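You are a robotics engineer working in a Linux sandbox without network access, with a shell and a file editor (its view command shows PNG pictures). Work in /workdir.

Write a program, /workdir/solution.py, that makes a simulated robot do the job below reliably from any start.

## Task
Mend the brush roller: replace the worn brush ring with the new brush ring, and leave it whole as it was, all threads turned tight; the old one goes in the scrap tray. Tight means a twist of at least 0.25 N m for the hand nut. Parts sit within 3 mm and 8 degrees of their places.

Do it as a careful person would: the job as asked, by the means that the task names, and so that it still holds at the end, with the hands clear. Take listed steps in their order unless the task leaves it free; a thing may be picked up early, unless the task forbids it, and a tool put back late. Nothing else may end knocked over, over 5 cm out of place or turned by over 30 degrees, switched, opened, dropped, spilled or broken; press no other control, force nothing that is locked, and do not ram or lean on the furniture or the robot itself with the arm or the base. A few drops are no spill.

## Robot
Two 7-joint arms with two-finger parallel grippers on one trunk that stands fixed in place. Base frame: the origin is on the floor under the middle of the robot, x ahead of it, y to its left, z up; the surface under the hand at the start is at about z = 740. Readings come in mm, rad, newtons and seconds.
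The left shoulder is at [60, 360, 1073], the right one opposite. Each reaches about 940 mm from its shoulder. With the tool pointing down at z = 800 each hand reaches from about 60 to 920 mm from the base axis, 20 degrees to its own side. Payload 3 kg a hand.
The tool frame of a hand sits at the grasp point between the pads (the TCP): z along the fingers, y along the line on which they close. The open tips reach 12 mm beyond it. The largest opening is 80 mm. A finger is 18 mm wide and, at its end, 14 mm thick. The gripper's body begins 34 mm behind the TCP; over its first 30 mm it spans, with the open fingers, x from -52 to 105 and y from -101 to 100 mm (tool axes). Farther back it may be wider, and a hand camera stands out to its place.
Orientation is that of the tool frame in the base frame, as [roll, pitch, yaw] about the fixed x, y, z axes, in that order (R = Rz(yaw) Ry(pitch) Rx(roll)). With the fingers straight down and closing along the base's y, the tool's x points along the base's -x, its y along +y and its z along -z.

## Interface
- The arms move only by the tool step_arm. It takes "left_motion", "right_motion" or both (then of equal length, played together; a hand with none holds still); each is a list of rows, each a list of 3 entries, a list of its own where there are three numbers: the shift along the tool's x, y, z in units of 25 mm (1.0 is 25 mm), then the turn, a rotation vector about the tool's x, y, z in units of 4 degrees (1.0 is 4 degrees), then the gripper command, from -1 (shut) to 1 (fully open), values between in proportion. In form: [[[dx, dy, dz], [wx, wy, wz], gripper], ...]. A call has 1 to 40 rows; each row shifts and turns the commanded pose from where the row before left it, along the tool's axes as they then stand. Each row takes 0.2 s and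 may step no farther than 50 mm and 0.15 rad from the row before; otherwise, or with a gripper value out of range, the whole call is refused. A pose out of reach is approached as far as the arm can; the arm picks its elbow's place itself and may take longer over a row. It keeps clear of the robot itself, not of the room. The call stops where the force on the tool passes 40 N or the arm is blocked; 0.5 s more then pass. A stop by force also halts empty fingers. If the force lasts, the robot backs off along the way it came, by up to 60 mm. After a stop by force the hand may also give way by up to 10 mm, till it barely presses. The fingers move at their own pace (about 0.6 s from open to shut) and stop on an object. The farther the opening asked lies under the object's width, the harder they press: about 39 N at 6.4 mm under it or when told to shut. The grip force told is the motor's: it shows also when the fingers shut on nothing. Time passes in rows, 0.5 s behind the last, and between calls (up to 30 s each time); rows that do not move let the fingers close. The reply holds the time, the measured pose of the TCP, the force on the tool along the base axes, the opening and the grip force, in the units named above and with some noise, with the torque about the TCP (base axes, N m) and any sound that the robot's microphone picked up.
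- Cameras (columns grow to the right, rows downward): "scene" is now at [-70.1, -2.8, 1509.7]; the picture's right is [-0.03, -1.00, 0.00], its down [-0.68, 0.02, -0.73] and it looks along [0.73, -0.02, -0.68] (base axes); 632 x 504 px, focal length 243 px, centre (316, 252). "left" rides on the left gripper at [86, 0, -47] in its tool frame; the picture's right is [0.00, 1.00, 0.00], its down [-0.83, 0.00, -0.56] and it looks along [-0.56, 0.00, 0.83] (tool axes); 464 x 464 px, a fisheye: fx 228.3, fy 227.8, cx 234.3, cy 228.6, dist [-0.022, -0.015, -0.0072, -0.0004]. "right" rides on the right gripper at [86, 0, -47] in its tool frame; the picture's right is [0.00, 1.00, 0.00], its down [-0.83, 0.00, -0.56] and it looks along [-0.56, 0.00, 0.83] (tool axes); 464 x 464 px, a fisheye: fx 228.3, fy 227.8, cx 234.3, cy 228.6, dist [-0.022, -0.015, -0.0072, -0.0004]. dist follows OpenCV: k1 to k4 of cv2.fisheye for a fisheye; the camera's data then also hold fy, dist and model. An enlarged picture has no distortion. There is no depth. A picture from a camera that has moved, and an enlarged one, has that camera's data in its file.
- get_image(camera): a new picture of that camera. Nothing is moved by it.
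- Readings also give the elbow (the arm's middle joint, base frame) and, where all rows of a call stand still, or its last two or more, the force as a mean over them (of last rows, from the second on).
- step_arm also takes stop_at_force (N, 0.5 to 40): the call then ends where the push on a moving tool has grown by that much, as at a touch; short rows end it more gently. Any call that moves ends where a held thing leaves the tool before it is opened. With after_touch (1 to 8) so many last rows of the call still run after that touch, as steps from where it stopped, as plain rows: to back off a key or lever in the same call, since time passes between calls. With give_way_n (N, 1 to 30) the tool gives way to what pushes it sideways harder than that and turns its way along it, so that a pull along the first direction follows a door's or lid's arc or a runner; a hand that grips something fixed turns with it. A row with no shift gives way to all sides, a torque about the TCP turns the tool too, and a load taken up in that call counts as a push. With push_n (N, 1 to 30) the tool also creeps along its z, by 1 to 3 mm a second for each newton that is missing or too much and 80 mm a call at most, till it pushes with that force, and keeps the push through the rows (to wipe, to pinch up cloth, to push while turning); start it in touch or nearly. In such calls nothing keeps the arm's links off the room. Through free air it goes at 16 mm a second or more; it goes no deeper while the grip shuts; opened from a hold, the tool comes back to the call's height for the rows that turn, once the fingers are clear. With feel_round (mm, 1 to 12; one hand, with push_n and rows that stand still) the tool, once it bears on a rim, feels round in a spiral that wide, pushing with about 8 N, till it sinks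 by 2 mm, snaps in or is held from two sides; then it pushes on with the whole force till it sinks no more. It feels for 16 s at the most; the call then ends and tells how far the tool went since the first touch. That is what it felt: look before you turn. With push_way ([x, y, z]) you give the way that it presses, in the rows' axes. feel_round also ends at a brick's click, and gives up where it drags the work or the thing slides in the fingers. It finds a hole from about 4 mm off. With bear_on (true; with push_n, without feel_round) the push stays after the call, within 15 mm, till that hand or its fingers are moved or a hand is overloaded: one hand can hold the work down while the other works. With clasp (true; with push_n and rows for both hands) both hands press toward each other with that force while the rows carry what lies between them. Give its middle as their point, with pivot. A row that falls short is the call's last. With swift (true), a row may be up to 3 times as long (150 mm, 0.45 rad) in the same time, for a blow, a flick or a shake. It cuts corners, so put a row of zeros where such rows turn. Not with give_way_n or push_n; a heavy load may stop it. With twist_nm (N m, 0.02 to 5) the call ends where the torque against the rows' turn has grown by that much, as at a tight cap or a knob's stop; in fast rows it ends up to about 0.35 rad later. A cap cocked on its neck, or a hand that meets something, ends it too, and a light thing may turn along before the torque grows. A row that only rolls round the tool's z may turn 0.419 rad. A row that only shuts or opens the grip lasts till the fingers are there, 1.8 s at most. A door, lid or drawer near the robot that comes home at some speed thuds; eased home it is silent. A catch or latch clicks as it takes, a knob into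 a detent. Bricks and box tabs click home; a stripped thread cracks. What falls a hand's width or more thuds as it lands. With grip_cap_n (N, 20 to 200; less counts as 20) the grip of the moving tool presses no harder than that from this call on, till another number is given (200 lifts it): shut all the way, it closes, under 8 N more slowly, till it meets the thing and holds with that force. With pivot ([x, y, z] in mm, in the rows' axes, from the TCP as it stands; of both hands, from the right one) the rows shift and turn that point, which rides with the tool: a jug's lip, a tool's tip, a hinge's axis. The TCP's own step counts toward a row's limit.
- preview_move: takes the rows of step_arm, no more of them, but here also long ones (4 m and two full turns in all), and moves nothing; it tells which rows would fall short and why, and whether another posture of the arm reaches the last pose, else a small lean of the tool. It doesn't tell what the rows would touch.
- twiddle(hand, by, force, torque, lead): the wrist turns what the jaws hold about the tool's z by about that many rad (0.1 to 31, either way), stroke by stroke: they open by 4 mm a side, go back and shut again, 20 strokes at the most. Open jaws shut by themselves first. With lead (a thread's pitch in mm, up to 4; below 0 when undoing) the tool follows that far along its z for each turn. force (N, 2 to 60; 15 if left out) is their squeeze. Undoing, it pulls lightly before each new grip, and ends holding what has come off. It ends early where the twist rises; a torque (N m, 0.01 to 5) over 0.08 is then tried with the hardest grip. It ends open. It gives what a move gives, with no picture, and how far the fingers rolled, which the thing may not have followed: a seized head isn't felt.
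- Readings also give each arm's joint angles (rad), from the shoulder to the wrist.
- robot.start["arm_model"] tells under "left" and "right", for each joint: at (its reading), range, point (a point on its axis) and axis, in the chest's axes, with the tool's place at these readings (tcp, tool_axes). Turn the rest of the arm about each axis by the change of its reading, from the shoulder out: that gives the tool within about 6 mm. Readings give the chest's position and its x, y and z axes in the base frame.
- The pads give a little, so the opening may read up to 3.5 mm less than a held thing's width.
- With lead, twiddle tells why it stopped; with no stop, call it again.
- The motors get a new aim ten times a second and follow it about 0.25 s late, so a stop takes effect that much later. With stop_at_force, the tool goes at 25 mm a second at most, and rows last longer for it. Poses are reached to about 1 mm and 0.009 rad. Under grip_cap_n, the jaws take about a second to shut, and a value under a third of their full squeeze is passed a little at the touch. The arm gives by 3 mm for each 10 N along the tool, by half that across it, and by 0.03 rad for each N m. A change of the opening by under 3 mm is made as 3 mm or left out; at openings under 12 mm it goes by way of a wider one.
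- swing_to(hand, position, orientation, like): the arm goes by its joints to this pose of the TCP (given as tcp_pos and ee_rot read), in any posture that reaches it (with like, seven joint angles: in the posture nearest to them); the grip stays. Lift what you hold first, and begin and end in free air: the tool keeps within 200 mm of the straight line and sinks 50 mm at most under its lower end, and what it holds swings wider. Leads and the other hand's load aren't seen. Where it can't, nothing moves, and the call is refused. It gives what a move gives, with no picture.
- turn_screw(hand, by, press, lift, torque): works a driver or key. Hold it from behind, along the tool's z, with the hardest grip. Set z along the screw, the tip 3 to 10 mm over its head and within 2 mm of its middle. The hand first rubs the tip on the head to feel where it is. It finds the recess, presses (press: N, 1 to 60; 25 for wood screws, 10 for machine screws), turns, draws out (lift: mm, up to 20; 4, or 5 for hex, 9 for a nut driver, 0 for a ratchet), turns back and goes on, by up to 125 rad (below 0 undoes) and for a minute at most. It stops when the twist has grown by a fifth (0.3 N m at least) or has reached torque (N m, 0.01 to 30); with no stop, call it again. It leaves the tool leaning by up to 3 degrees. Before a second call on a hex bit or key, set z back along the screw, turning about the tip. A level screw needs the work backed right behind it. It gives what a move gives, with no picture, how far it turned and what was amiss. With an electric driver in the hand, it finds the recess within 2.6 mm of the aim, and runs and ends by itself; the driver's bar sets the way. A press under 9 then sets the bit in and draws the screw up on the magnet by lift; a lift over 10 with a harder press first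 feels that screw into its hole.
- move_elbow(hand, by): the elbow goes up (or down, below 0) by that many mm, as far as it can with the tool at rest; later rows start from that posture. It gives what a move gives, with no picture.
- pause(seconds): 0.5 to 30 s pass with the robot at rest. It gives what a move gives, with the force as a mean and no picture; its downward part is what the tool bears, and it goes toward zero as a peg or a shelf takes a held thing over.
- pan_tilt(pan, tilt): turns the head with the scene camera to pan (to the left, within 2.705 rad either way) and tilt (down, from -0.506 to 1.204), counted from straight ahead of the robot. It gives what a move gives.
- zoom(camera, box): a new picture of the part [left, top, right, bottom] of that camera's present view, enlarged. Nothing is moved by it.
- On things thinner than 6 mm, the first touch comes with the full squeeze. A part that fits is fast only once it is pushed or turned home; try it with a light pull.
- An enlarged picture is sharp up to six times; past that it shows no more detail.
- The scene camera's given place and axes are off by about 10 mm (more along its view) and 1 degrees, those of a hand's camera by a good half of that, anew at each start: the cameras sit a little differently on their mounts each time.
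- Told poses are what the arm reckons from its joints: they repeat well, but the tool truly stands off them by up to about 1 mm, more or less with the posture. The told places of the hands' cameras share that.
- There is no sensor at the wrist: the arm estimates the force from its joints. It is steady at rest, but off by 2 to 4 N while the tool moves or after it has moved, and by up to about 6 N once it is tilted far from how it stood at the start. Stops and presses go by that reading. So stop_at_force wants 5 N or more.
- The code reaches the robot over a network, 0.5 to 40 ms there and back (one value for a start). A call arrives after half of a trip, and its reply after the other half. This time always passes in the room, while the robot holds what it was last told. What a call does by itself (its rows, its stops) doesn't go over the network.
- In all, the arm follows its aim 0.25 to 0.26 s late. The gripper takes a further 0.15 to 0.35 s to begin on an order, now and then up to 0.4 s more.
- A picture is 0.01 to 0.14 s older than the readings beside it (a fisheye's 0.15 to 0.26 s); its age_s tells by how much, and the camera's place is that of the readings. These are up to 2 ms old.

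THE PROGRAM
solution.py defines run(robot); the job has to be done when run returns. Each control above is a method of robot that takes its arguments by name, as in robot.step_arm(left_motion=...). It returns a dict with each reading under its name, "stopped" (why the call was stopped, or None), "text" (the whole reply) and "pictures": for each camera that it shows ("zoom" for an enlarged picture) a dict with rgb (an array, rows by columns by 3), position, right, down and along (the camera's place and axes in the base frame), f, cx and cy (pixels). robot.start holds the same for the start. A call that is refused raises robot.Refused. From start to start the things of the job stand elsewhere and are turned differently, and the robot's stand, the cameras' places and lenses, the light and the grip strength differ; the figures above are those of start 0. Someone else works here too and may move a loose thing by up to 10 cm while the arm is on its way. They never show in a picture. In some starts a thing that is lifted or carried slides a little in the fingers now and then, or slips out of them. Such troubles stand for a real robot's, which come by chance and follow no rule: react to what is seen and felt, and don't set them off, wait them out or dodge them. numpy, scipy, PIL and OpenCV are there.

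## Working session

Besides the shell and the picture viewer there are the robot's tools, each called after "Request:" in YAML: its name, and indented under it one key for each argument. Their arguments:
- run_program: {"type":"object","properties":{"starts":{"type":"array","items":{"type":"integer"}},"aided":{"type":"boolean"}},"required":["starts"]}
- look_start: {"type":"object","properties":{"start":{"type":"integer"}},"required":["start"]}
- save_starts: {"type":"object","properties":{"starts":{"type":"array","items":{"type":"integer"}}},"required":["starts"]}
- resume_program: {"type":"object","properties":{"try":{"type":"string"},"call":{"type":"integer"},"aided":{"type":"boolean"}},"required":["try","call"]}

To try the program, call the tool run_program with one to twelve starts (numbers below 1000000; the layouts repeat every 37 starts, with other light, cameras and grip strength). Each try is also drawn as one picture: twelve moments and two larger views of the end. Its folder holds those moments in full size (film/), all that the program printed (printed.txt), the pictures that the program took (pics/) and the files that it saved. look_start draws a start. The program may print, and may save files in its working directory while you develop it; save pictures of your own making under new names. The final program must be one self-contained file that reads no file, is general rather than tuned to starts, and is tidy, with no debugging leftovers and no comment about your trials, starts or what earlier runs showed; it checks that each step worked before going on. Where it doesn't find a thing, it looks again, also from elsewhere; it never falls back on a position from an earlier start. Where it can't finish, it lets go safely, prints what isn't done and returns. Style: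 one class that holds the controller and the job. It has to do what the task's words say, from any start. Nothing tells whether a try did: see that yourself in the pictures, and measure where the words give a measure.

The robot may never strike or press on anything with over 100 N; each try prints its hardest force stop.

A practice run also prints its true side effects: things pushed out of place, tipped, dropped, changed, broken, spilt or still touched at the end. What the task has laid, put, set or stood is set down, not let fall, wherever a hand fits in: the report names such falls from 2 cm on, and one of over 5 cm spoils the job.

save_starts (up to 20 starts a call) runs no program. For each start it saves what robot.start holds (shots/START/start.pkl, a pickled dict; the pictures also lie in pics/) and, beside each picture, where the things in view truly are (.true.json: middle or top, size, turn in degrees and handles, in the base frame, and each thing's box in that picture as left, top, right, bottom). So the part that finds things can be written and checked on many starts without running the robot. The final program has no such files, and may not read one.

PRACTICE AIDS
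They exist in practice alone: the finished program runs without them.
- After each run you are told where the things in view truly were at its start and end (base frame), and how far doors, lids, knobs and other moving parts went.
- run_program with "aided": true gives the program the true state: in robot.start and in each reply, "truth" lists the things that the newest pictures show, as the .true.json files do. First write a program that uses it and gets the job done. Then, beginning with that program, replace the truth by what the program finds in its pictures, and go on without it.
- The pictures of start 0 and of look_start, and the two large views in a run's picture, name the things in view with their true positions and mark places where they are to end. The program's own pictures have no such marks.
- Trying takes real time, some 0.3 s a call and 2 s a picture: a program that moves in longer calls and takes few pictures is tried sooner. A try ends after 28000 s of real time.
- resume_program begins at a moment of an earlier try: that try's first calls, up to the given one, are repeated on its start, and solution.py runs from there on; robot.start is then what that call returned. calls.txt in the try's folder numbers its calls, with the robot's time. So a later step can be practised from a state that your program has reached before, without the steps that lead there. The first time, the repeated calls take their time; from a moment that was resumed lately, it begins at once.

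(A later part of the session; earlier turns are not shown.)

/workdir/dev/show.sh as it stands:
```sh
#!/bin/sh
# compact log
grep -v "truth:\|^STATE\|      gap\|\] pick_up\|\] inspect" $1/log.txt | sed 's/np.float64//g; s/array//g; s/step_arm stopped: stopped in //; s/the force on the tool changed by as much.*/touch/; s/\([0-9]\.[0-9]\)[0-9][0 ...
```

```bash
cd /workdir && sh dev/show.sh runs/056_start70 220 | head -220
```

```text
[0 t=0] get_bearings
[0 t=0] survey
[7 t=20] sight left hand nut [620. 8. 953.] 80
 -> [599.4 -5.7 953. ] yaw 0.9 tilt [0. 0.] score 0.58 ERR [2.4 4.3 0.5] yawerr 0.9 truetilt 0 cpu 0.4 share 1.00
[9 t=20] calibrate left hand nut [599.4 -5.7 953. ]
[9 t=20] look_round left [599.4 -5.7 953. ] 46
 -> 10 views
[31 t=55] fit_mount left [599.4 -5.7 953. ]
 -> (([597.7, -9.2, 954.8]), ([0.8, 0.2, 0.1, 0.2, 0.1, 0.8, 0.3, 0.4, 0.3, 0.1]))
[31 t=55] fit_mount left [599.4 -5.7 953. ]
 -> (([597.7, -9.2, 954.8]), ([0.8, 0.2, 0.1, 0.2, 0.1, 0.8, 0.3, 0.4, 0.2, 0.1]))
 -> [597.7 -9.2 954.8] mount [ 0.2 -4.2 4. -0.3 -0.1 0.7] true (([597. , -10. , 952.5]), -90.0, 0)
[31 t=55] take_off hand nut
[31 t=55] find_on_shaft hand nut
[32 t=70] sight left hand nut [597.7 -9.2 954.8] 6 xyzw
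 -> [599. -9.5 953.2] yaw -0.5 tilt [0. 0.] score 0.78 ERR [2. 0.5 0.7] yawerr -0.5 truetilt 0 cpu 0.2 share 1.00
[33 t=70] sight left hand nut [599. -9.5 954.8]
 -> [597.4 -9.4 954.8] yaw -1.0 tilt [0. 0.] score 0.69 ERR [0.4 0.6 2.3] yawerr -1.0 truetilt 0 cpu 0.2 share 1.00
[34 t=70] unscrew
 [39 t=271] twiddle stopped: it has come off its thread and is still held
[40 t=272] park left
[41 t=273] set_down [397.7 0. 764.8] left -180.0 0.0
 [46 t=285] row 7 (left hand): touch
[50 t=290] sight left hand nut [397.7 0. 764.8]
 -> [398.6 -0. 764.8] yaw -2.4 tilt [0. 0.] score 0.85 ERR [ 0.6 -0. 2.3] yawerr -0.4 truetilt 0 cpu 0.2 share 1.00
[51 t=290] take_off sprocket
[51 t=290] find_on_shaft sprocket
[53 t=298] sight left sprocket [597.7 -9.2 931.8] 6 xyzw
 -> [597.3 -9.1 930.9] yaw -0.2 tilt [0. 0.] score 0.95 ERR [0.3 0.9 0.9] yawerr -0.2 truetilt 0 cpu 0.2 share 1.00
[54 t=298] grasp sprocket left -90.0 50
[59 t=306] park left
[60 t=309] set_down [417.7 80. 761.8] left -90.0 50.0
 SLIP at [417.7, 82.9, 775.1] [399.7, -520.4, 1143.3] 23.7 80.0
 [64 t=317] row 10 (left hand): the held thing left the tool; the commanded pose is now the measured one
 set_down TROUBLE the sprocket slipped out of the fingers
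 park TROUBLE the sprocket slipped out of the fingers
 take_off TROUBLE the sprocket slipped out of the fingers
PRINT trying again: the sprocket slipped out of the fingers
[67 t=323] search sprocket [417.7 79.8 772.5]
[69 t=328] candidates left sprocket [417.7 79.8 772.5]
 -> [([416.7, 82.8, 761.8]), ([416.7, 82.8, 761.8]), ([415.7, 81.8, 751.8])] cpu 1.5
[70 t=328] examine sprocket [416.7 82.8 761.8]
[72 t=333] sight left sprocket [416.7 82.8 761.8] 30 xyzwt
 -> [417.9 82.7 760.6] yaw -0.9 tilt [0.3 0.2] score 0.84 ERR [0.9 0.7 0.6] yawerr 0.1 truetilt 0 cpu 0.4 share 1.00
[73 t=333] sight left upturned sprocket [416.7 82.8 761.8] 30 xyzwt
 -> [418.3 83.3 758.3] yaw -0.6 tilt [2.1 0.8] score 0.59 ERR [ 1.3 1.3 -1.7] yawerr 0.4 truetilt 0 cpu 0.3 share 0.96
 -> True cpu 0.7
[74 t=333] take_off sprocket
[74 t=333] take_off end disc
[74 t=333] find_on_shaft end disc
[76 t=338] sight left end disc [597.7 -9.2 911.8] 6 xyzw
 -> [597.1 -8.9 908.6] yaw 0.0 tilt [0. 0.] score 0.79 ERR [ 0.1 1.1 -1.4] yawerr 0.0 truetilt 0 cpu 0.2 share 1.00
[77 t=338] grasp end disc left -90.0 50
[82 t=348] park left
[83 t=351] set_down [ 417.7 -140. 757.8] left -90.0 50.0
 [88 t=362] row 8 (left hand): touch
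[93 t=370] sight left end disc [ 417.7 -140. 757.8]
 -> [ 417.2 -139.3 757.8] yaw 0.0 tilt [0. 0.] score 0.58 ERR [0.2 0.7 1.8] yawerr 0.0 truetilt 0 cpu 0.2 share 1.00
[94 t=370] take_off top ring
[94 t=370] find_on_shaft top ring
[96 t=375] sight left top ring [597.7 -9.2 895.8] 6 xyzw
 -> [597.2 -9.1 894.9] yaw -1.3 tilt [0. 0.] score 0.89 ERR [0.2 0.9 0.9] yawerr -1.3 truetilt 0 cpu 0.4 share 1.00
[97 t=375] grasp top ring left -90.0 55
[102 t=384] park left
[103 t=388] set_down [317.7 -60. 773.8] left -90.0 55.0
 [108 t=399] row 9 (left hand): touch
[112 t=404] sight left top ring [317.7 -60. 773.8]
 -> [317.7 -60.6 773.8] yaw -0.1 tilt [0. 0.] score 0.95 ERR [0.7 0.4 1.8] yawerr -0.1 truetilt 0 cpu 0.4 share 1.00
[113 t=404] take_off spacer
[113 t=404] find_on_shaft spacer
[115 t=410] sight left spacer [597.7 -9.2 863.8] 6 xyzw
 -> [597.4 -9. 861.8] yaw 0.0 tilt [0. 0.] score 0.52 ERR [ 0.4 1. -0.2] yawerr 0.0 truetilt 0 cpu 0.1 share 0.84
[116 t=410] grasp spacer left -90.0 50
[121 t=420] park left
[122 t=425] set_down [377.7 160. 753.8] left -90.0 50.0
 [127 t=437] row 8 (left hand): touch
[131 t=442] sight left spacer [377.7 160. 753.8]
 -> [377. 160.7 753.8] yaw 0.0 tilt [0. 0.] score 0.74 ERR [1. 0.7 1.8] yawerr 0.0 truetilt 0 cpu 0.1 share 1.00
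[132 t=442] take_off worn ring
[132 t=442] find_on_shaft worn ring
[134 t=447] sight left worn ring [597.7 -9.2 851.8] 6 xyzw
 -> [597.9 -8.9 851.5] yaw -3.4 tilt [0. 0.] score 0.83 ERR [-0.1 1.1 1.5] yawerr -3.4 truetilt 0 cpu 0.5 share 0.61
[135 t=447] grasp worn ring left -90.0 62
[140 t=458] park left
[141 t=464] set_down [ 497.7 -240. 773.8] left -90.0 62.0
 SHORT Stance(hand='left', point=([ 497.7, -240. , 771.4]), heading=-90.0, lean=62.0) (2.0, 8.0) {} at [ 497.3 -241.2 775.3] -90.0 62.2 joints [0.6, 0.9, 0.2, 1.5, 1.8, 0.5, 0.5] ['clock: 475.1', 'left_tcp_pos: [497.3, -
[151 t=484] sight left worn ring [ 497.7 -240. 773.8]
 -> [ 497.5 -240.6 773.8] yaw -0.1 tilt [0. 0.] score 0.93 ERR [0.5 1.4 1.8] yawerr -0.1 truetilt 0 cpu 0.5 share 1.00
[152 t=484] measure_shaft
[155 t=491] sight left shaft [597.7 -9.2 951.8] 8
 -> [597.5 -9.3 951.8] yaw -0.5 tilt [0. 0.] score 0.78 cpu 0.1 
[156 t=491] scrap
[158 t=499] calibrate_on_bench right
[158 t=499] calibrate right hand nut [398.6 -0. 764.8]
[158 t=499] look_round right [398.6 -0. 764.8] 46
 -> 10 views
[192 t=556] fit_mount right [398.6 -0. 764.8]
 -> (([397.3, -2. , 764.6]), ([0.3, 0.1, 0.1, 0.1, 0.2, 0.1, 0.1, 0.1, 0.2, 0.1]))
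[192 t=556] fit_mount right [398.6 -0. 764.8]
 -> (([397.3, -2. , 764.6]), ([0.3, 0.1, 0.1, 0.1, 0.2, 0.1, 0.1, 0.1, 0.2, 0.1]))
 -> [397.3 -2. 764.6] mount [ 2.4 -1.1 -1.6 0.4 -0.2 0.3] true (([398. , 0. , 762.5]), -92.0, 0)
[195 t=570] sight right worn ring [ 497.5 -240.6 773.8]
 -> [ 495.5 -244. 773.8] yaw 0.6 tilt [0. 0.] score 0.51 ERR [-1.5 -2. 1.8] yawerr 0.6 truetilt 0 cpu 0.4 share 1.00
[196 t=570] grasp worn ring right 180.6 0
[201 t=579] look_for_tray right 180.0 0
 -> Place(top=([ 773.7, -277.2, 745.8]), yaw=60, tilt=([0., 0.]), score=1.5) [([770.0, -274.0, 744.0], -120.0)]
[204 t=585] set_down [ 773.7 -277.2 777.8] right 180.0 0
 [208 t=593] row 9 (right hand): touch
[211 t=598] sight right worn ring [ 773.7 -277.2 777.8]
 -> [ 773.7 -278.9 777.8] yaw -3.1 tilt [0. 0.] score 0.53 ERR [-0.3 -1.9 1.8] yawerr -0.1 truetilt 0 cpu 0.4 share 0.47
[212 t=598] look_for_tray right 180.0 0
 -> Place(top=([ 773.7, -277.2, 745.8]), yaw=60, tilt=([0., 0.]), score=1.2) [([770.0, -274.0, 744.0], -120.0)]
[215 t=602] sight right worn ring [ 773.7 -278.9 777.8]
 -> [ 774.2 -278.4 777.8] yaw -3.4 tilt [0. 0.] score 0.93 ERR [ 0.2 -1.4 1.8] yawerr -0.4 truetilt 0 cpu 0.4 share 0.65
[216 t=602] put_on new ring
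[219 t=616] sight left new ring [585.7 170.8 773.8]
 -> [592.8 164.4 773.8] yaw -20.2 tilt [0. 0.] score 0.83 ERR [0.8 0.4 1.8] yawerr -0.2 truetilt 0 cpu 0.4 share 0.94
[220 t=616] grasp new ring left -200.2 0
[225 t=627] park left
[225 t=627] set_down [ 497.7 -240. 773.8] left -180.4 0.0
 [230 t=641] row 8 (left hand): touch
[233 t=645] sight left new ring [ 497.7 -240. 773.8]
 -> [ 497.9 -240.8 773.8] yaw -0.2 tilt [0. 0.] score 0.82 ERR [0.9 0.2 1.8] yawerr -0.2 truetilt 0 cpu 0.4 share 0.93
[237 t=656] sight left new ring [ 497.9 -240.8 773.8]
 -> [ 497.7 -240.4 773.8] yaw -0.1 tilt [0. 0.] score 0.90 ERR [0.7 0.6 1.8] yawerr -0.1 truetilt 0 cpu 0.4 share 1.00
[238 t=656] grasp new ring left -89.6 62
[243 t=667] slide_on new ring
[243 t=667] line_up new ring
[245 t=672] sight left new ring [ 597.5 -9.3 1002.3] 10 xyzwt
 -> [ 597. -9.3 1001.1] yaw -0.3 tilt [0. 1.5] score 0.70 ERR [1. 0.7 1.1] yawerr -0.3 truetilt 0 cpu 0.4 share 0.73
 [250 t=685] row 7 (left hand): touch
[251 t=687] find_on_shaft new ring
[253 t=690] sight left new ring [597.5 -9.3 851.8] 6 xyzw
 -> [597.4 -8.6 850.4] yaw -2.6 tilt [0. 0.] score 0.75 ERR [0.4 0.4 0.4] yawerr -2.6 truetilt 0 cpu 0.4 share 1.00
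[254 t=690] put_on spacer
[256 t=696] sight left spacer [377. 160.7 753.8]
 -> [376.8 161. 753.8] yaw 0.0 tilt [0. 0.] score 0.74 ERR [0.8 1. 1.8] yawerr 0.0 truetilt 0 cpu 0.1 share 1.00
[257 t=696] grasp spacer left -90.0 50
[262 t=705] slide_on spacer
[262 t=705] line_up spacer
[264 t=711] sight left spacer [ 597.5 -9.4 1003.5] 10 xyzwt
 -> [ 597.7 -10. 1001.7] yaw 0.0 tilt [0.1 0.5] score 0.80 ERR [ 0.7 1. -0.3] yawerr 0.0 truetilt 1 cpu 0.2 share 1.00
 [269 t=723] row 8 (left hand): touch
[270 t=724] find_on_shaft spacer
[272 t=728] sight left spacer [597.5 -9.3 863.8] 6 xyzw
 -> [596.9 -8.2 861.8] yaw 0.0 tilt [0. 0.] score 0.54 ERR [-0.1 0.8 -0.2] yawerr 0.0 truetilt 0 cpu 0.1 share 0.87
[273 t=728] put_on top ring
[275 t=733] sight left top ring [317.7 -60.6 773.8]
 -> [317.5 -60.6 773.8] yaw -0.1 tilt [0. 0.] score 0.93 ERR [0.5 0.4 1.8] yawerr -0.1 truetilt 0 cpu 0.4 share 1.00
[276 t=733] grasp top ring left -89.6 55
[281 t=742] slide_on top ring
[281 t=742] line_up top ring
[283 t=748] sight left top ring [ 598.3 -10.5 1002.8] 10 xyzwt
 -> [598.5 -10.5 999.9] yaw -3.7 tilt [ 1. -0.4] score 0.70 ERR [0.5 0.5 0.9] yawerr -0.7 truetilt 1 cpu 0.4 share 0.73
 [288 t=758] row 7 (left hand): touch
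[289 t=760] find_on_shaft top ring
[291 t=763] sight left top ring [597.5 -9.3 895.8] 6 xyzw
 -> [596.5 -9.5 894.9] yaw -0.3 tilt [0. 0.] score 0.89 ERR [-0.5 0.5 0.9] yawerr -0.3 truetilt 0 cpu 0.4 share 1.00
[292 t=763] put_on end disc
[294 t=768] sight left end disc [ 417.2 -139.3 757.8]
 -> [ 417.5 -139. 757.8] yaw 0.0 tilt [0. 0.] score 0.67 ERR [0.5 1. 1.8] yawerr 0.0 truetilt 0 cpu 0.2 share 1.00
[295 t=768] grasp end disc left -90.0 50
[301 t=779] slide_on end disc
[301 t=779] line_up end disc
[303 t=784] sight left end disc [ 598.6 -10.6 1002.4] 10 xyzwt
 -> [ 598.6 -10. 1000. ] yaw 0.0 tilt [-0.3 0.3] score 0.59 ERR [ 0.6 1. -0. ] yawerr 0.0 truetilt 0 cpu 0.2 share 1.00
 [308 t=794] row 8 (left hand): touch
[309 t=796] find_on_shaft end disc
[311 t=798] sight left end disc [597.5 -9.3 911.8] 6 xyzw
 -> [597.1 -8.2 908.2] yaw 0.0 tilt [0. 0.] score 0.78 ERR [ 0.1 0.8 -1.8] yawerr 0.0 truetilt 0 cpu 0.2 share 1.00
[312 t=798] put_on sprocket
[314 t=804] sight left sprocket [417.9 82.7 761.8]
 -> [418.1 82.3 761.8] yaw -1.0 tilt [0. 0.] score 0.90 ERR [1.1 0.3 1.8] yawerr -0.0 truetilt 0 cpu 0.2 share 1.00
[315 t=804] grasp sprocket left -90.5 50
[320 t=812] slide_on sprocket
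[320 t=812] line_up sprocket
 SLIP at [418.5, 85.7, 993.5] [400.8, -519.6, 1146.1] 0.0 63.2
 [321 t=815] row 11 (left hand): the held thing left the tool; the commanded pose is now the measured one
 [321] heard: thud
 line_up TROUBLE the sprocket slipped out of the fingers
 slide_on TROUBLE the sprocket slipped out of the fingers
 put_on TROUBLE the sprocket slipped out of the fingers
PRINT trying again: the sprocket slipped out of the fingers
[325 t=821] search sprocket [418.5 82.7 990.9]
[326 t=824] candidates left sprocket [418.5 82.7 990.9]
 -> [([466.5, 81.7, 761.8]), ([466.5, 81.7, 761.8]), ([468.5, 82.7, 751.8])] cpu 1.3
[327 t=824] examine sprocket [466.5 81.7 761.8]
[329 t=830] sight left sprocket [466.5 81.7 761.8] 30 xyzwt
 -> [466.3 81.2 760.2] yaw 1.3 tilt [-1.6 5.1] score 0.69 ERR [0.3 1.2 0.2] yawerr 0.3 truetilt 180 cpu 0.4 share 1.00
[330 t=830] sight left upturned sprocket [466.5 81.7 761.8] 30 xyzwt
 -> [466.2 81.2 759.7] yaw 0.6 tilt [1.1 0.4] score 0.87 ERR [ 0.2 1.2 -0.3] yawerr -0.4 truetilt 180 cpu 0.2 share 1.00
 -> True cpu 0.6
[331 t=830] turn_over upturned sprocket sprocket
[334 t=840] sight left upturned sprocket [466.2 81.2 761.8]
 -> [467.3 80.9 761.8] yaw 0.7 tilt [0. 0.] score 0.83 ERR [1.3 0.9 1.8] yawerr -0.3 truetilt 180 cpu 0.2 share 1.00
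[335 t=840] grasp upturned sprocket left -179.3 0
[340 t=849] meeting left sprocket
 -> (Stance(hand='left', point=([417.7, 89. , 891.8]), heading=-90.0, lean=90.0), Stance(hand='right', point=([417.7, 72.5, 891.8]), heading=90.0, lean=90.0)) cpu 0.1
[350 t=883] park right
[352 t=892] set_down [417.7 80. 761.8] right 179.5 0.0
 SLIP at [398.6, 519.8, 1145.6] [420.3, 74.3, 1077.0] 78.1 0.0
 [354 t=898] row 16 (right hand): the held thing left the tool; the commanded pose is now the measured one
 [354] heard: thud
 [355] heard: thud, thud
 set_down TROUBLE the sprocket slipped out of the fingers
 park TROUBLE the sprocket slipped out of the fingers
 turn_over TROUBLE the sprocket slipped out of the fingers
PRINT trying again: the sprocket slipped out of the fingers
[357 t=903] search sprocket [ 418.4 75.9 1073.9]
[359 t=914] candidates left sprocket [ 418.4 75.9 1073.9]
 -> [] cpu 1.4
[361 t=918] candidates left sprocket [ 238.4 75.9 1073.9]
 -> [] cpu 1.3
[363 t=922] candidates left sprocket [ 418.4 -104.1 1073.9]
 -> [] cpu 1.4
[365 t=928] candidates left sprocket [ 418.4 255.9 1073.9]
 -> [] cpu 1.3
[367 t=932] candidates left sprocket [ 598.4 75.9 1073.9]
 -> [([754.4, -56.1, 751.8])] cpu 1.4
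[368 t=932] examine sprocket [754.4 -56.1 751.8]
```

```bash
cd /workdir && sed -n 1,480p dev/job.py
```

```text
"""Mend the washer brush roller: swap its worn brush ring for the new one.

The roller is a stack of parts on an upright hexagonal shaft, clamped by a hand nut. The parts
above the worn ring are taken off one by one and laid on the bench, the worn ring goes to the
scrap tray, and the stack is built up again with the new ring.

The shaft stands far above the lower parts, so they are gripped with a leaning hand. Its camera
then looks down the bore of the held part, which is how part and shaft are lined up.

Lengths are in mm and angles in degrees. A hand's stance is its grip point, its heading (the
compass direction of its camera side) and its lean (from straight down toward that heading).
"""
from collections import namedtuple
from contextlib import suppress
from itertools import islice, product

import cv2
import numpy as np
from scipy.optimize import differential_evolution, least_squares, minimize

Kind = namedtuple("Kind", "height radius width bite offset lean period outline colour band solid")
Place = namedtuple("Place", "top yaw tilt score", defaults=(0.0, np.zeros(2), 0.0))
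Hold = namedtuple("Hold", "name slant yaw")
Stance = namedtuple("Stance", "hand point heading lean")
View = namedtuple("View", "camera picture origin axes")


class Trouble(Exception):
    """A step did not work."""


def polygon(radii, angles, depth):
    """Evenly spaced points and tangents of a closed outline, depth below a part's top."""
    angles = np.radians(angles)
    corners = np.column_stack([radii * np.cos(angles), radii * np.sin(angles)])
    corners = np.vstack([corners, corners[:1]])
    sides = np.diff(corners, axis=0)
    lengths = np.linalg.norm(sides, axis=1)
    starts = np.r_[0, np.cumsum(lengths)]
    along = np.arange(0.4, starts[-1], 0.8)
    side = np.searchsorted(starts, along) - 1
    tangents = sides[side] / lengths[side, None]
    return corners[side] + tangents * (along - starts[side])[:, None], tangents, depth


def circle(radius, depth=0.0, lobes=0.0):
    angles = np.arange(0, 360, 2.0)
    return polygon(radius * (1 + lobes * np.cos(np.radians(6 * angles))), angles, depth)


def hexagon(across_flats, depth=0.0):
    return polygon(across_flats / np.sqrt(3), np.arange(0, 360, 60.0), depth)


def teeth(depth):
    angles = (np.arange(0, 360, 30.0)[:, None] + [-10.5, -3.5, 3.5, 10.5]).ravel()
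    return polygon(np.tile([23.7, 29.0, 29.0, 23.7], 12), angles, depth)


def brush_ring(lean, colour, bristles, hub):
    solid = [(21, 0, 10, hub), (27.5, 10, 11, hub), (46, 11, 31, bristles), (27.5, 31, 32, hub)]
    return Kind(32, 47, 41.2, 8.5, 0, lean, 60, [hexagon(20), circle(21), circle(27.5, 10)],
                colour, (32, 42, 11), solid)


# width is what the jaws read on a part, bite how far they reach below its top, offset how far their
# middle is from its axis, and lean that of the hand which fits it. period is the turn after which it
# fits again (0 if round), band the radii and depth at which it shows its colour, and solid its shape
# as cylinders: radius, upper and lower depth, colour.
KINDS = {
    "hand nut": Kind(23, 22, 39.5, 13, 0, 0, 60,
                     [circle(5.35, 0, 0.08), circle(17.1, 0, 0.085), circle(19.95, 2, 0.085)],
                     "red", (8, 15, 0), [(20, 0, 15, "red"), (14, 15, 23, "brass")]),
    "sprocket": Kind(20, 29, 37.4, 9.5, 0, 50, 60, [hexagon(20), circle(19), teeth(14)],
                     "grey", (13, 17, 0), [(19, 0, 14, "grey"), (26.5, 14, 20, "grey")]),
    "end disc": Kind(16, 42, 37.6, 9, 0, 50, 0, [circle(11.6), circle(19), circle(42, 12)],
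                     "grey", (24, 38, 12), [(19, 0, 12, "grey"), (42, 12, 16, "grey")]),
    "spacer": Kind(12, 25, 49, 8.5, 0, 50, 0, [circle(11.6, 1), circle(12.8), circle(25)],
                   "orange", (15, 23, 0), [(25, 0, 12, "orange")]),
    "top ring": brush_ring(55, "green", "green", "grey"),
    "worn ring": brush_ring(62, "brown", "dark", "wood"),
    "new ring": brush_ring(62, "green", "green", "grey"),
    "shaft": Kind(0, 12, 0, 0, 0, 55, 60, [circle(4.1), hexagon(12.8, 20), hexagon(19.2, 26)],
                  None, None, None),
}
# The same parts lying on their heads. Those wider than the jaws are pinched between bore and rim.
UPTURNED = "upturned "
KINDS.update({UPTURNED + name: KINDS[name]._replace(**underside) for name, underside in {
    "hand nut": dict(width=27.5, bite=5, colour="brass", band=(7, 12, 0),
                     outline=[circle(5.8), circle(14), circle(19.95, 9.5, 0.085)]),
    "sprocket": dict(width=56, bite=8, band=(13, 22, 0), outline=[hexagon(20), teeth(0)]),
    "end disc": dict(width=34, bite=6, offset=24.7, lean=0, band=(16, 38, 0),
                     outline=[circle(11.6), circle(42)]),
    **{ring: dict(width=36, bite=4, offset=28.5, lean=35, band=(32, 42, 1),
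                  outline=[hexagon(20), circle(27.5)])
       for ring in ("top ring", "worn ring", "new ring")}}.items()})
STACK = ["hand nut", "sprocket", "end disc", "top ring", "spacer", "worn ring"]

BENCH = 740.0            # first guess of the bench's height
NUT_TOP = 213.0          # heights over the bench
STUD_TOP = 210.0
TRAVEL = 262.0
RING_HEIGHT = 32.0
PITCH = 1.5
NUT_TORQUE = 0.55
TRAY = (160.0, 150.0, 35.0)
TRAY_FLOOR = 4.0

SIDE = {"left": 1, "right": -1}
FINGER = 14.0            # thickness at the tip
GRIP_AHEAD = 4.0         # the grip point lies this far beyond the TCP
PAD_EDGE = np.array([[9.0, 8.5], [6.5, 11.0]])
HAND_BOXES = [((-19, 19), (-101, 101), (-105, -37)),
              ((-52, -29), (-18, 18), (-84, -47)),
              ((74, 110), (-15, 15), (-86, -53))]
FAST, STEADY, SLOW = 30.0, 5.0, 2.0     # mm a row
LEANS = (0, 20, 35, -20, 50, -35)
BOWS = (0.0, 0.2, 0.5, 0.9)
TRIES = 14
DRAG = 80.0
TOUCH = 8.0                             # N
VIEWPOINTS = [(310, 20, 70), (260, 15, 50), (240, 35, 90), (200, 0, 45), (200, -15, 110), (150, 20, 70),
              (130, 45, 110), (110, 35, 50), (90, 55, 55), (75, 62, 130)]     # heading, lean, height
CELL = 4.0                              # mm, of the maps of the bench
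REACH = 1200.0                          # to either side


def rotation(vector):
    return cv2.Rodrigues(np.asarray(vector, float))[0]


def rotation_vector(matrix):
    return cv2.Rodrigues(matrix)[0].ravel()


def spin(yaw):
    return rotation([0, 0, np.radians(yaw)])


def up(height):
    return np.array([0.0, 0.0, height])


def wrap(angle, period):
    return (angle + period / 2) % period - period / 2 if period else 0.0


def square(middle, half, step):
    """The points of a level grid round a point; its rows run along x."""
    ticks = np.arange(-round(half / step), round(half / step) + 1) * step
    return np.dstack(np.meshgrid(ticks, ticks, [0.0], indexing="ij")) + middle


def apart(points, point):
    """Level distances."""
    return np.linalg.norm(points[..., :2] - point[:2], axis=-1)


def other(hand):
    return "right" if hand == "left" else "left"


def tool_axes(heading, lean):
    return spin(heading) @ rotation([0, -np.radians(lean), 0]) @ np.diag([1.0, -1.0, -1.0])


def tool_pose(stance):
    axes = tool_axes(stance.heading, stance.lean)
    return stance.point - GRIP_AHEAD * axes[:, 2], axes


def raised(stance, by):
    return stance._replace(point=stance.point + up(by))


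def drawn_aside(stance, by):
    """A stance shifted toward its arm's own side."""
    return stance._replace(point=stance.point + [0, by * SIDE[stance.hand], 0])


def at_height(stance, height):
    return stance._replace(point=np.r_[stance.point[:2], height])


def between(start, goal, share, bow=0.0):
    """A stance on the way between two others; a bow bends that way to where the arm turns freely."""
    point, heading, lean = (a + share * (b - a) for a, b in zip(start[1:], goal[1:]))
    point[:2] += bow * np.sin(np.pi * share) * ([400, 250 * SIDE[goal.hand]] - point[:2])
    return Stance(goal.hand, point, heading, lean)


class BrushRollerJob:
    """The robot's controller, its sight, and the steps of the job."""

    def __init__(self, robot):
        self.robot = robot
        self.reading = robot.start
        self.opening = {hand: 80.0 for hand in SIDE}
        self.aim = {hand: self.measured_pose(hand) for hand in SIDE}
        self.mount_error = {camera: np.zeros(6) for camera in ("scene", "left", "right")}
        self.calibrated = set()
        self.mount = {}
        for hand in SIDE:
            view = self.view(hand, robot.start["pictures"][hand])
            position, axes = self.aim[hand]
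            self.mount[hand] = axes.T @ (view.origin - position), axes.T @ view.axes
        self.bench = BENCH
        self.wood = {}
        self.scene_shift = np.zeros(3)
        self.lying = {}
        self.held = {}
        self.lost = {}
        self.clutter = np.zeros((0, 4))
        self.stack = NUT_TOP
        self.shaft = self.nut_axis = self.tray = self.bare = self.worker = self.topmost = None

    # ------------------------------------------------------------------ motion

    def measured_pose(self, hand):
        roll, pitch, yaw = self.reading[hand + "_ee_rot"]
        axes = rotation([0, 0, yaw]) @ rotation([0, pitch, 0]) @ rotation([roll, 0, 0])
        return np.array(self.reading[hand + "_tcp_pos"], float), axes

    def stance(self, hand):
        """The stance that the hand was last told to take."""
        position, axes = self.aim[hand]
        heading = np.degrees(np.arctan2(axes[0, 1], -axes[1, 1]))
        middle = (np.degrees(self.reading[hand + "_joint angles"][6]) - 200) * SIDE[hand]
        lean = np.degrees(np.arctan2(axes[2, 0], -axes[2, 2]))
        return Stance(hand, position + GRIP_AHEAD * axes[:, 2],
                      middle + wrap(heading - middle, 360), lean)

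    def gap(self, hand):
        return self.reading[hand + "_finger_gap"]

    def play(self, hand, steps, **options):
        """Plays (shift, turn) steps in the tool's axes; tells why the call stopped, if it did."""
        grip = self.opening[hand] / 40 - 1
        rows = [[(shift / 25).tolist(), (np.degrees(turn) / 4).tolist(), grip]
                for shift, turn in steps]
        self.reading = self.robot.step_arm(**{hand + "_motion": rows}, **options)
        return self.reading["stopped"]

    def hold_still(self, hand, rows, **options):
        return self.play(hand, [(np.zeros(3), np.zeros(3))] * rows, **options)

    def move(self, goal, pace=FAST, guard=None, bow=0.0):
        """Moves to a stance; False if the hand was stopped or fell short."""
        hand, start = goal.hand, self.stance(goal.hand)
        way = [between(start, goal, share, bow).point for share in np.linspace(0, 1, 21)]
        length = 20 * np.linalg.norm(np.diff(way, axis=0), axis=1).max()
        rows = max(length / pace, np.hypot(goal.heading - start.heading, goal.lean - start.lean) / 5)
        shares = np.linspace(0, 1, int(rows) + 2 + 2 * (rows > 1 and pace > STEADY))[1:]
        if pace > STEADY:
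            shares = (shares + (1 - np.cos(np.pi * shares)) / 2) / 2
        steps = []
        position, axes = self.aim[hand]
        for share in np.r_[shares, 1.0]:
            pose = tool_pose(between(start, goal, share, bow))
            steps.append((axes.T @ (pose[0] - position), rotation_vector(axes.T @ pose[1])))
            position, axes = pose
        options = {"stop_at_force": guard} if guard else {}
        stopped = any(self.play(hand, steps[i:i + 40], **options) for i in range(0, len(steps), 40))
        now = self.measured_pose(hand)
        miss = max(np.linalg.norm(now[0] - position),
                   80 * np.linalg.norm(rotation_vector(axes.T @ now[1])))
        self.aim[hand] = now if stopped or miss > 1 else (position, axes)
        self.check_hold(hand)
        return not stopped and miss < 4

    def arrive(self, goal, pace=FAST, guard=None, bow=0.0):
        """Moves to a stance, and if that fails tries the rest of the way gently."""
        return self.move(goal, pace, guard, bow) or self.move(goal, STEADY, guard or 12)

    def go(self, goal, pace=FAST, guard=None, bow=0.0):
        if not self.arrive(goal, pace, guard, bow):
            raise Trouble(f"the {goal.hand} hand could not get to {goal.point.round()}")

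    def rise(self, hand, height, pace=FAST, guard=None):
        now = self.stance(hand)
        if now.point[2] < height - 2:
            self.go(at_height(now, height), pace, guard)

    def ceiling(self, *stances):
        """The height at which a hand passes over everything; it takes more if it leans far."""
        return self.bench + TRAVEL + 70 * any(not -40 < stance.lean < 75 for stance in stances)

    def travel(self, goal):
        """Goes up, across and down to a stance, no higher than what stands on the way asks for."""
        start = self.stance(goal.hand)
        height, ceiling = max(start.point[2], goal.point[2]), self.ceiling(start, goal)
        while height < ceiling and not self.way_is_clear(start, goal, height):
            height = min(height + 40, ceiling)
        self.rise(goal.hand, min(height, ceiling))
        across = at_height(goal, max(min(height, ceiling), goal.point[2]))
        bow = next((bow for bow in BOWS if self.posture(across, bow, True)), BOWS[-1])
        if not self.arrive(across, bow=bow):
            self.rise(goal.hand, ceiling)
            across = at_height(goal, max(ceiling, goal.point[2]))
            self.go(across, bow=BOWS[-1])
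        if across.point[2] > goal.point[2]:
            self.go(goal)

    def set_jaws(self, hand, opening):
        if opening != self.opening[hand] or not opening:
            self.opening[hand] = float(opening)
            self.hold_still(hand, 3)

    def retire(self, hand):
        """Takes a hand up and out to its own side."""
        side = SIDE[hand]
        rest = Stance(hand, np.array([400.0, 520 * side, self.bench + 400]), -180.0 * side, 0.0)
        if np.linalg.norm(self.stance(hand).point - rest.point) > 20:
            self.rise(hand, self.ceiling(self.stance(hand)))
            self.go(rest, bow=0.3)

    def check_hold(self, hand):
        """Notices when the part in a hand is gone."""
        hold = self.held.get(hand)
        if hold and (self.gap(hand) < KINDS[hold.name].width - 5
                     or "left the tool" in (self.reading["stopped"] or "")):
            self.release(hand)
            self.lose(hold.name, self.stance(hand).point, "slipped out of the fingers")

    def lose(self, name, near, how):
        """Breaks off the step; the part is looked for before the next attempt."""
        self.lying.pop(name, None)
        self.lost[name.removeprefix(UPTURNED)] = near
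        raise Trouble(f"the {name} {how}")

    # ------------------------------------------------------------------ reach and clearance

    def arm_at(self, hand, joints):
        """The tool's pose and each joint's point and axis, in the base frame."""
        model = self.robot.start["arm_model"][hand]
        turn = np.array(self.robot.start["chest axes"]).T
        shift = np.array(self.robot.start["chest position"], float)
        points, axes = [], []
        for point, axis, angle in zip(np.array(model["point"]), np.array(model["axis"]),
                                      joints - model["at"]):
            points.append(turn @ point + shift)
            axes.append(turn @ axis)
            turn = turn @ rotation(axis * angle)
            shift = points[-1] - turn @ point
        return (turn @ model["tcp"] + shift, turn @ np.array(model["tool_axes"]).T,
                np.array(points), np.array(axes))

    def posture(self, goal, bow=0.0, all_the_way=False):
        """Joint points and axes with which the arm would take a stance; None if out of reach."""
        hand, start = goal.hand, self.stance(goal.hand)
        joints = np.array(self.reading[hand + "_joint angles"], float)
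        low, high = np.array(self.robot.start["arm_model"][hand]["range"]).T + [[0.12], [-0.12]]
        low[3] = 0.6
        for share in np.linspace(0, 1, 13)[1:]:
            position, axes = tool_pose(between(start, goal, share, bow))
            for _ in range(20 if share == 1 else 6):
                at, turned, points, hinges = self.arm_at(hand, joints)
                error = np.r_[(position - at) / 300, rotation_vector(axes @ turned.T)]
                if np.linalg.norm(error) < (0.002 if share == 1 else 0.01):
                    break
                jacobian = np.vstack([np.cross(hinges, at - points).T / 300, hinges.T])
                change = jacobian.T @ np.linalg.solve(jacobian @ jacobian.T + 0.003 * np.eye(6), error)
                joints = np.clip(joints + np.clip(change, -0.3, 0.3), low, high)
            else:
                if all_the_way or share == 1:
                    return None
        return points, hinges

    def obstacles(self, without=None):
        """What stands on the bench, as upright cylinders: x, y, radius, height of the top."""
        rows = [np.r_[place.top[:2], KINDS[name].radius, place.top[2]]
                for name, place in self.lying.items() if name != without]
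        rows += [np.r_[self.shaft.top[:2], radius, self.bench + height] for radius, height in
                 ((68, 14), (48, min(self.stack, 172)), (30, self.stack), (12, NUT_TOP))]
        for along in np.linspace(-1, 1, 9):
            for wall in ((along, 1), (along, -1), (1, along), (-1, along)):
                offset = spin(self.tray.yaw)[:2, :2] @ np.multiply(wall, TRAY[:2]) / 2
                rows.append(np.r_[self.tray.top[:2] + offset, 8, self.bench + TRAY[2]])
        return np.vstack(rows + [self.clutter])

    def clearance(self, balls, obstacles):
        """The least distance from balls (x, y, z, radius) to the obstacles."""
        middle = balls[:, :2].mean(axis=0)
        near = obstacles[np.linalg.norm(obstacles[:, :2] - middle, axis=1) < 450]
        beside = np.linalg.norm(balls[:, None, :2] - near[:, :2], axis=2) - near[:, 2]
        above = balls[:, 2:3] - near[:, 3]
        distance = np.hypot(np.maximum(beside, 0), np.maximum(above, 0)) - balls[:, 3:]
        return distance.min(initial=np.inf)

    def room_round(self, name, spot, obstacles):
        """How far a part lying at a spot would be from the obstacles."""
        return self.clearance(np.array([np.r_[spot[:2], 0, KINDS[name].radius]]), obstacles)

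    def hand_balls(self, stance, opening):
        """The hand, its camera and the last link of the wrist as balls in the base frame."""
        balls = [(x, y, z, 0) for xs, ys, zs in HAND_BOXES for x in xs for z in zs
                 for y in np.linspace(*ys, int(ys[1] / 10) + 2)]
        balls += [(0, sign * (opening / 2 + out), z, 11)
                  for sign in (1, -1) for out, z in ((6, 2), (17, -25))]
        balls += [(0, 0, z, 48) for z in (-150, -200, -250)]
        balls = np.array(balls, float)
        position, axes = tool_pose(stance)
        balls[:, :3] = balls[:, :3] @ axes.T + position
        return balls

    def way_is_clear(self, start, goal, height):
        """Whether a hand and what it holds can cross from one stance to another at a height."""
        hold = self.held.get(goal.hand)
        obstacles = self.obstacles()
        if abs(goal.heading - start.heading) + abs(goal.lean - start.lean) > 70:
            return False
        for share in np.linspace(0, 1, 9):
            stance = at_height(between(start, goal, share), height)
            balls = [self.hand_balls(stance, 80)]
            if hold:
                kind = KINDS[hold.name]
                balls.append([np.r_[stance.point - up(10), kind.radius + kind.offset]])
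            wrist = stance.point - 214 * tool_pose(stance)[1][:, 2]
            if (self.clearance(np.vstack(balls), obstacles) < 15
                    or self.clearance(np.array([np.r_[wrist, 160]]), obstacles) < 0):
                return False
        return self.posture(at_height(goal, height), all_the_way=True) is not None

    def can_take(self, stance, opening=80, without=None, room=12):
        """Whether the arm reaches a stance, and the hover over it, without touching anything."""
        obstacles = self.obstacles(without)
        balls = self.hand_balls(stance, opening)
        if (balls[balls[:, 3] == 0, 2].min() < self.bench + 3
                or self.clearance(balls, obstacles) < room):
            return False
        posture = self.posture(stance)
        if posture is None or self.posture(at_height(stance, self.ceiling(stance))) is None:
            return False
        points, hinges = posture
        elbow, wrist = points[3], points[4]
        forearm = [np.r_[wrist + s * (elbow - wrist) + offset * hinges[5], radius]
                   for s in (0, 0.2, 0.4) for offset, radius in ((0, 62), (-85, 48))]
        return self.clearance(np.array(forearm), obstacles) > room + 8

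    def grip_stance(self, hand, name, top, heading, lean, tilt=0.0):
        """The stance in which the pads bite a part; tilt is the lean of the part's own axis."""
        kind, slant, axes = KINDS[name], np.radians(lean - tilt), tool_axes(heading, tilt)
        tip = ((PAD_EDGE - [0, GRIP_AHEAD]) @ [abs(np.sin(slant)), np.cos(slant)]).max()
        return Stance(hand, top + axes @ [0, kind.offset, kind.bite - tip], float(heading), float(lean))

    def open_for(self, name):
        kind = KINDS[name]
        return min(kind.width + (8 if kind.offset else 22), 80)

    def fits(self, hand, name, top, heading, lean, tilt=0.0, room=12):
        stance = self.grip_stance(hand, name, top, heading, lean, tilt)
        return self.can_take(stance, self.open_for(name), name, room)

    def rule_out(self, point, radius):
        """Keeps parts from being laid round a point."""
        inside = apart(self.bare, point) < radius
        self.bare[inside, 2] = np.minimum(self.bare[inside, 2], 1)

    def free_spots(self, name, near):
        """Where on the bare bench a part's top could come to lie, near and roomy spots first."""
        kind = KINDS[name]
        obstacles = self.obstacles(name)
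        spots = self.bare[self.bare[:, 2] > kind.radius + 30]
        cost = np.linalg.norm(spots[:, :2] - near[:2], axis=1) - 1.5 * np.minimum(spots[:, 2], 130)
        for spot in spots[np.argsort(cost)[:900], :2]:
            if self.room_round(name, spot, obstacles) > 30:
                yield np.r_[spot, self.bench + kind.height]

    # ------------------------------------------------------------------ pictures

    def view(self, camera, picture):
        """A picture with its camera's pose, corrected by what is known of the mount."""
        axes = np.column_stack([picture["right"], picture["down"], picture["along"]])
        error = self.mount_error[camera]
        origin = picture["position"] + axes @ error[:3]
        if camera == "scene":
            origin = origin + self.scene_shift
        return View(camera, picture, origin, axes @ rotation(error[3:]))

    def snap(self, camera):
```

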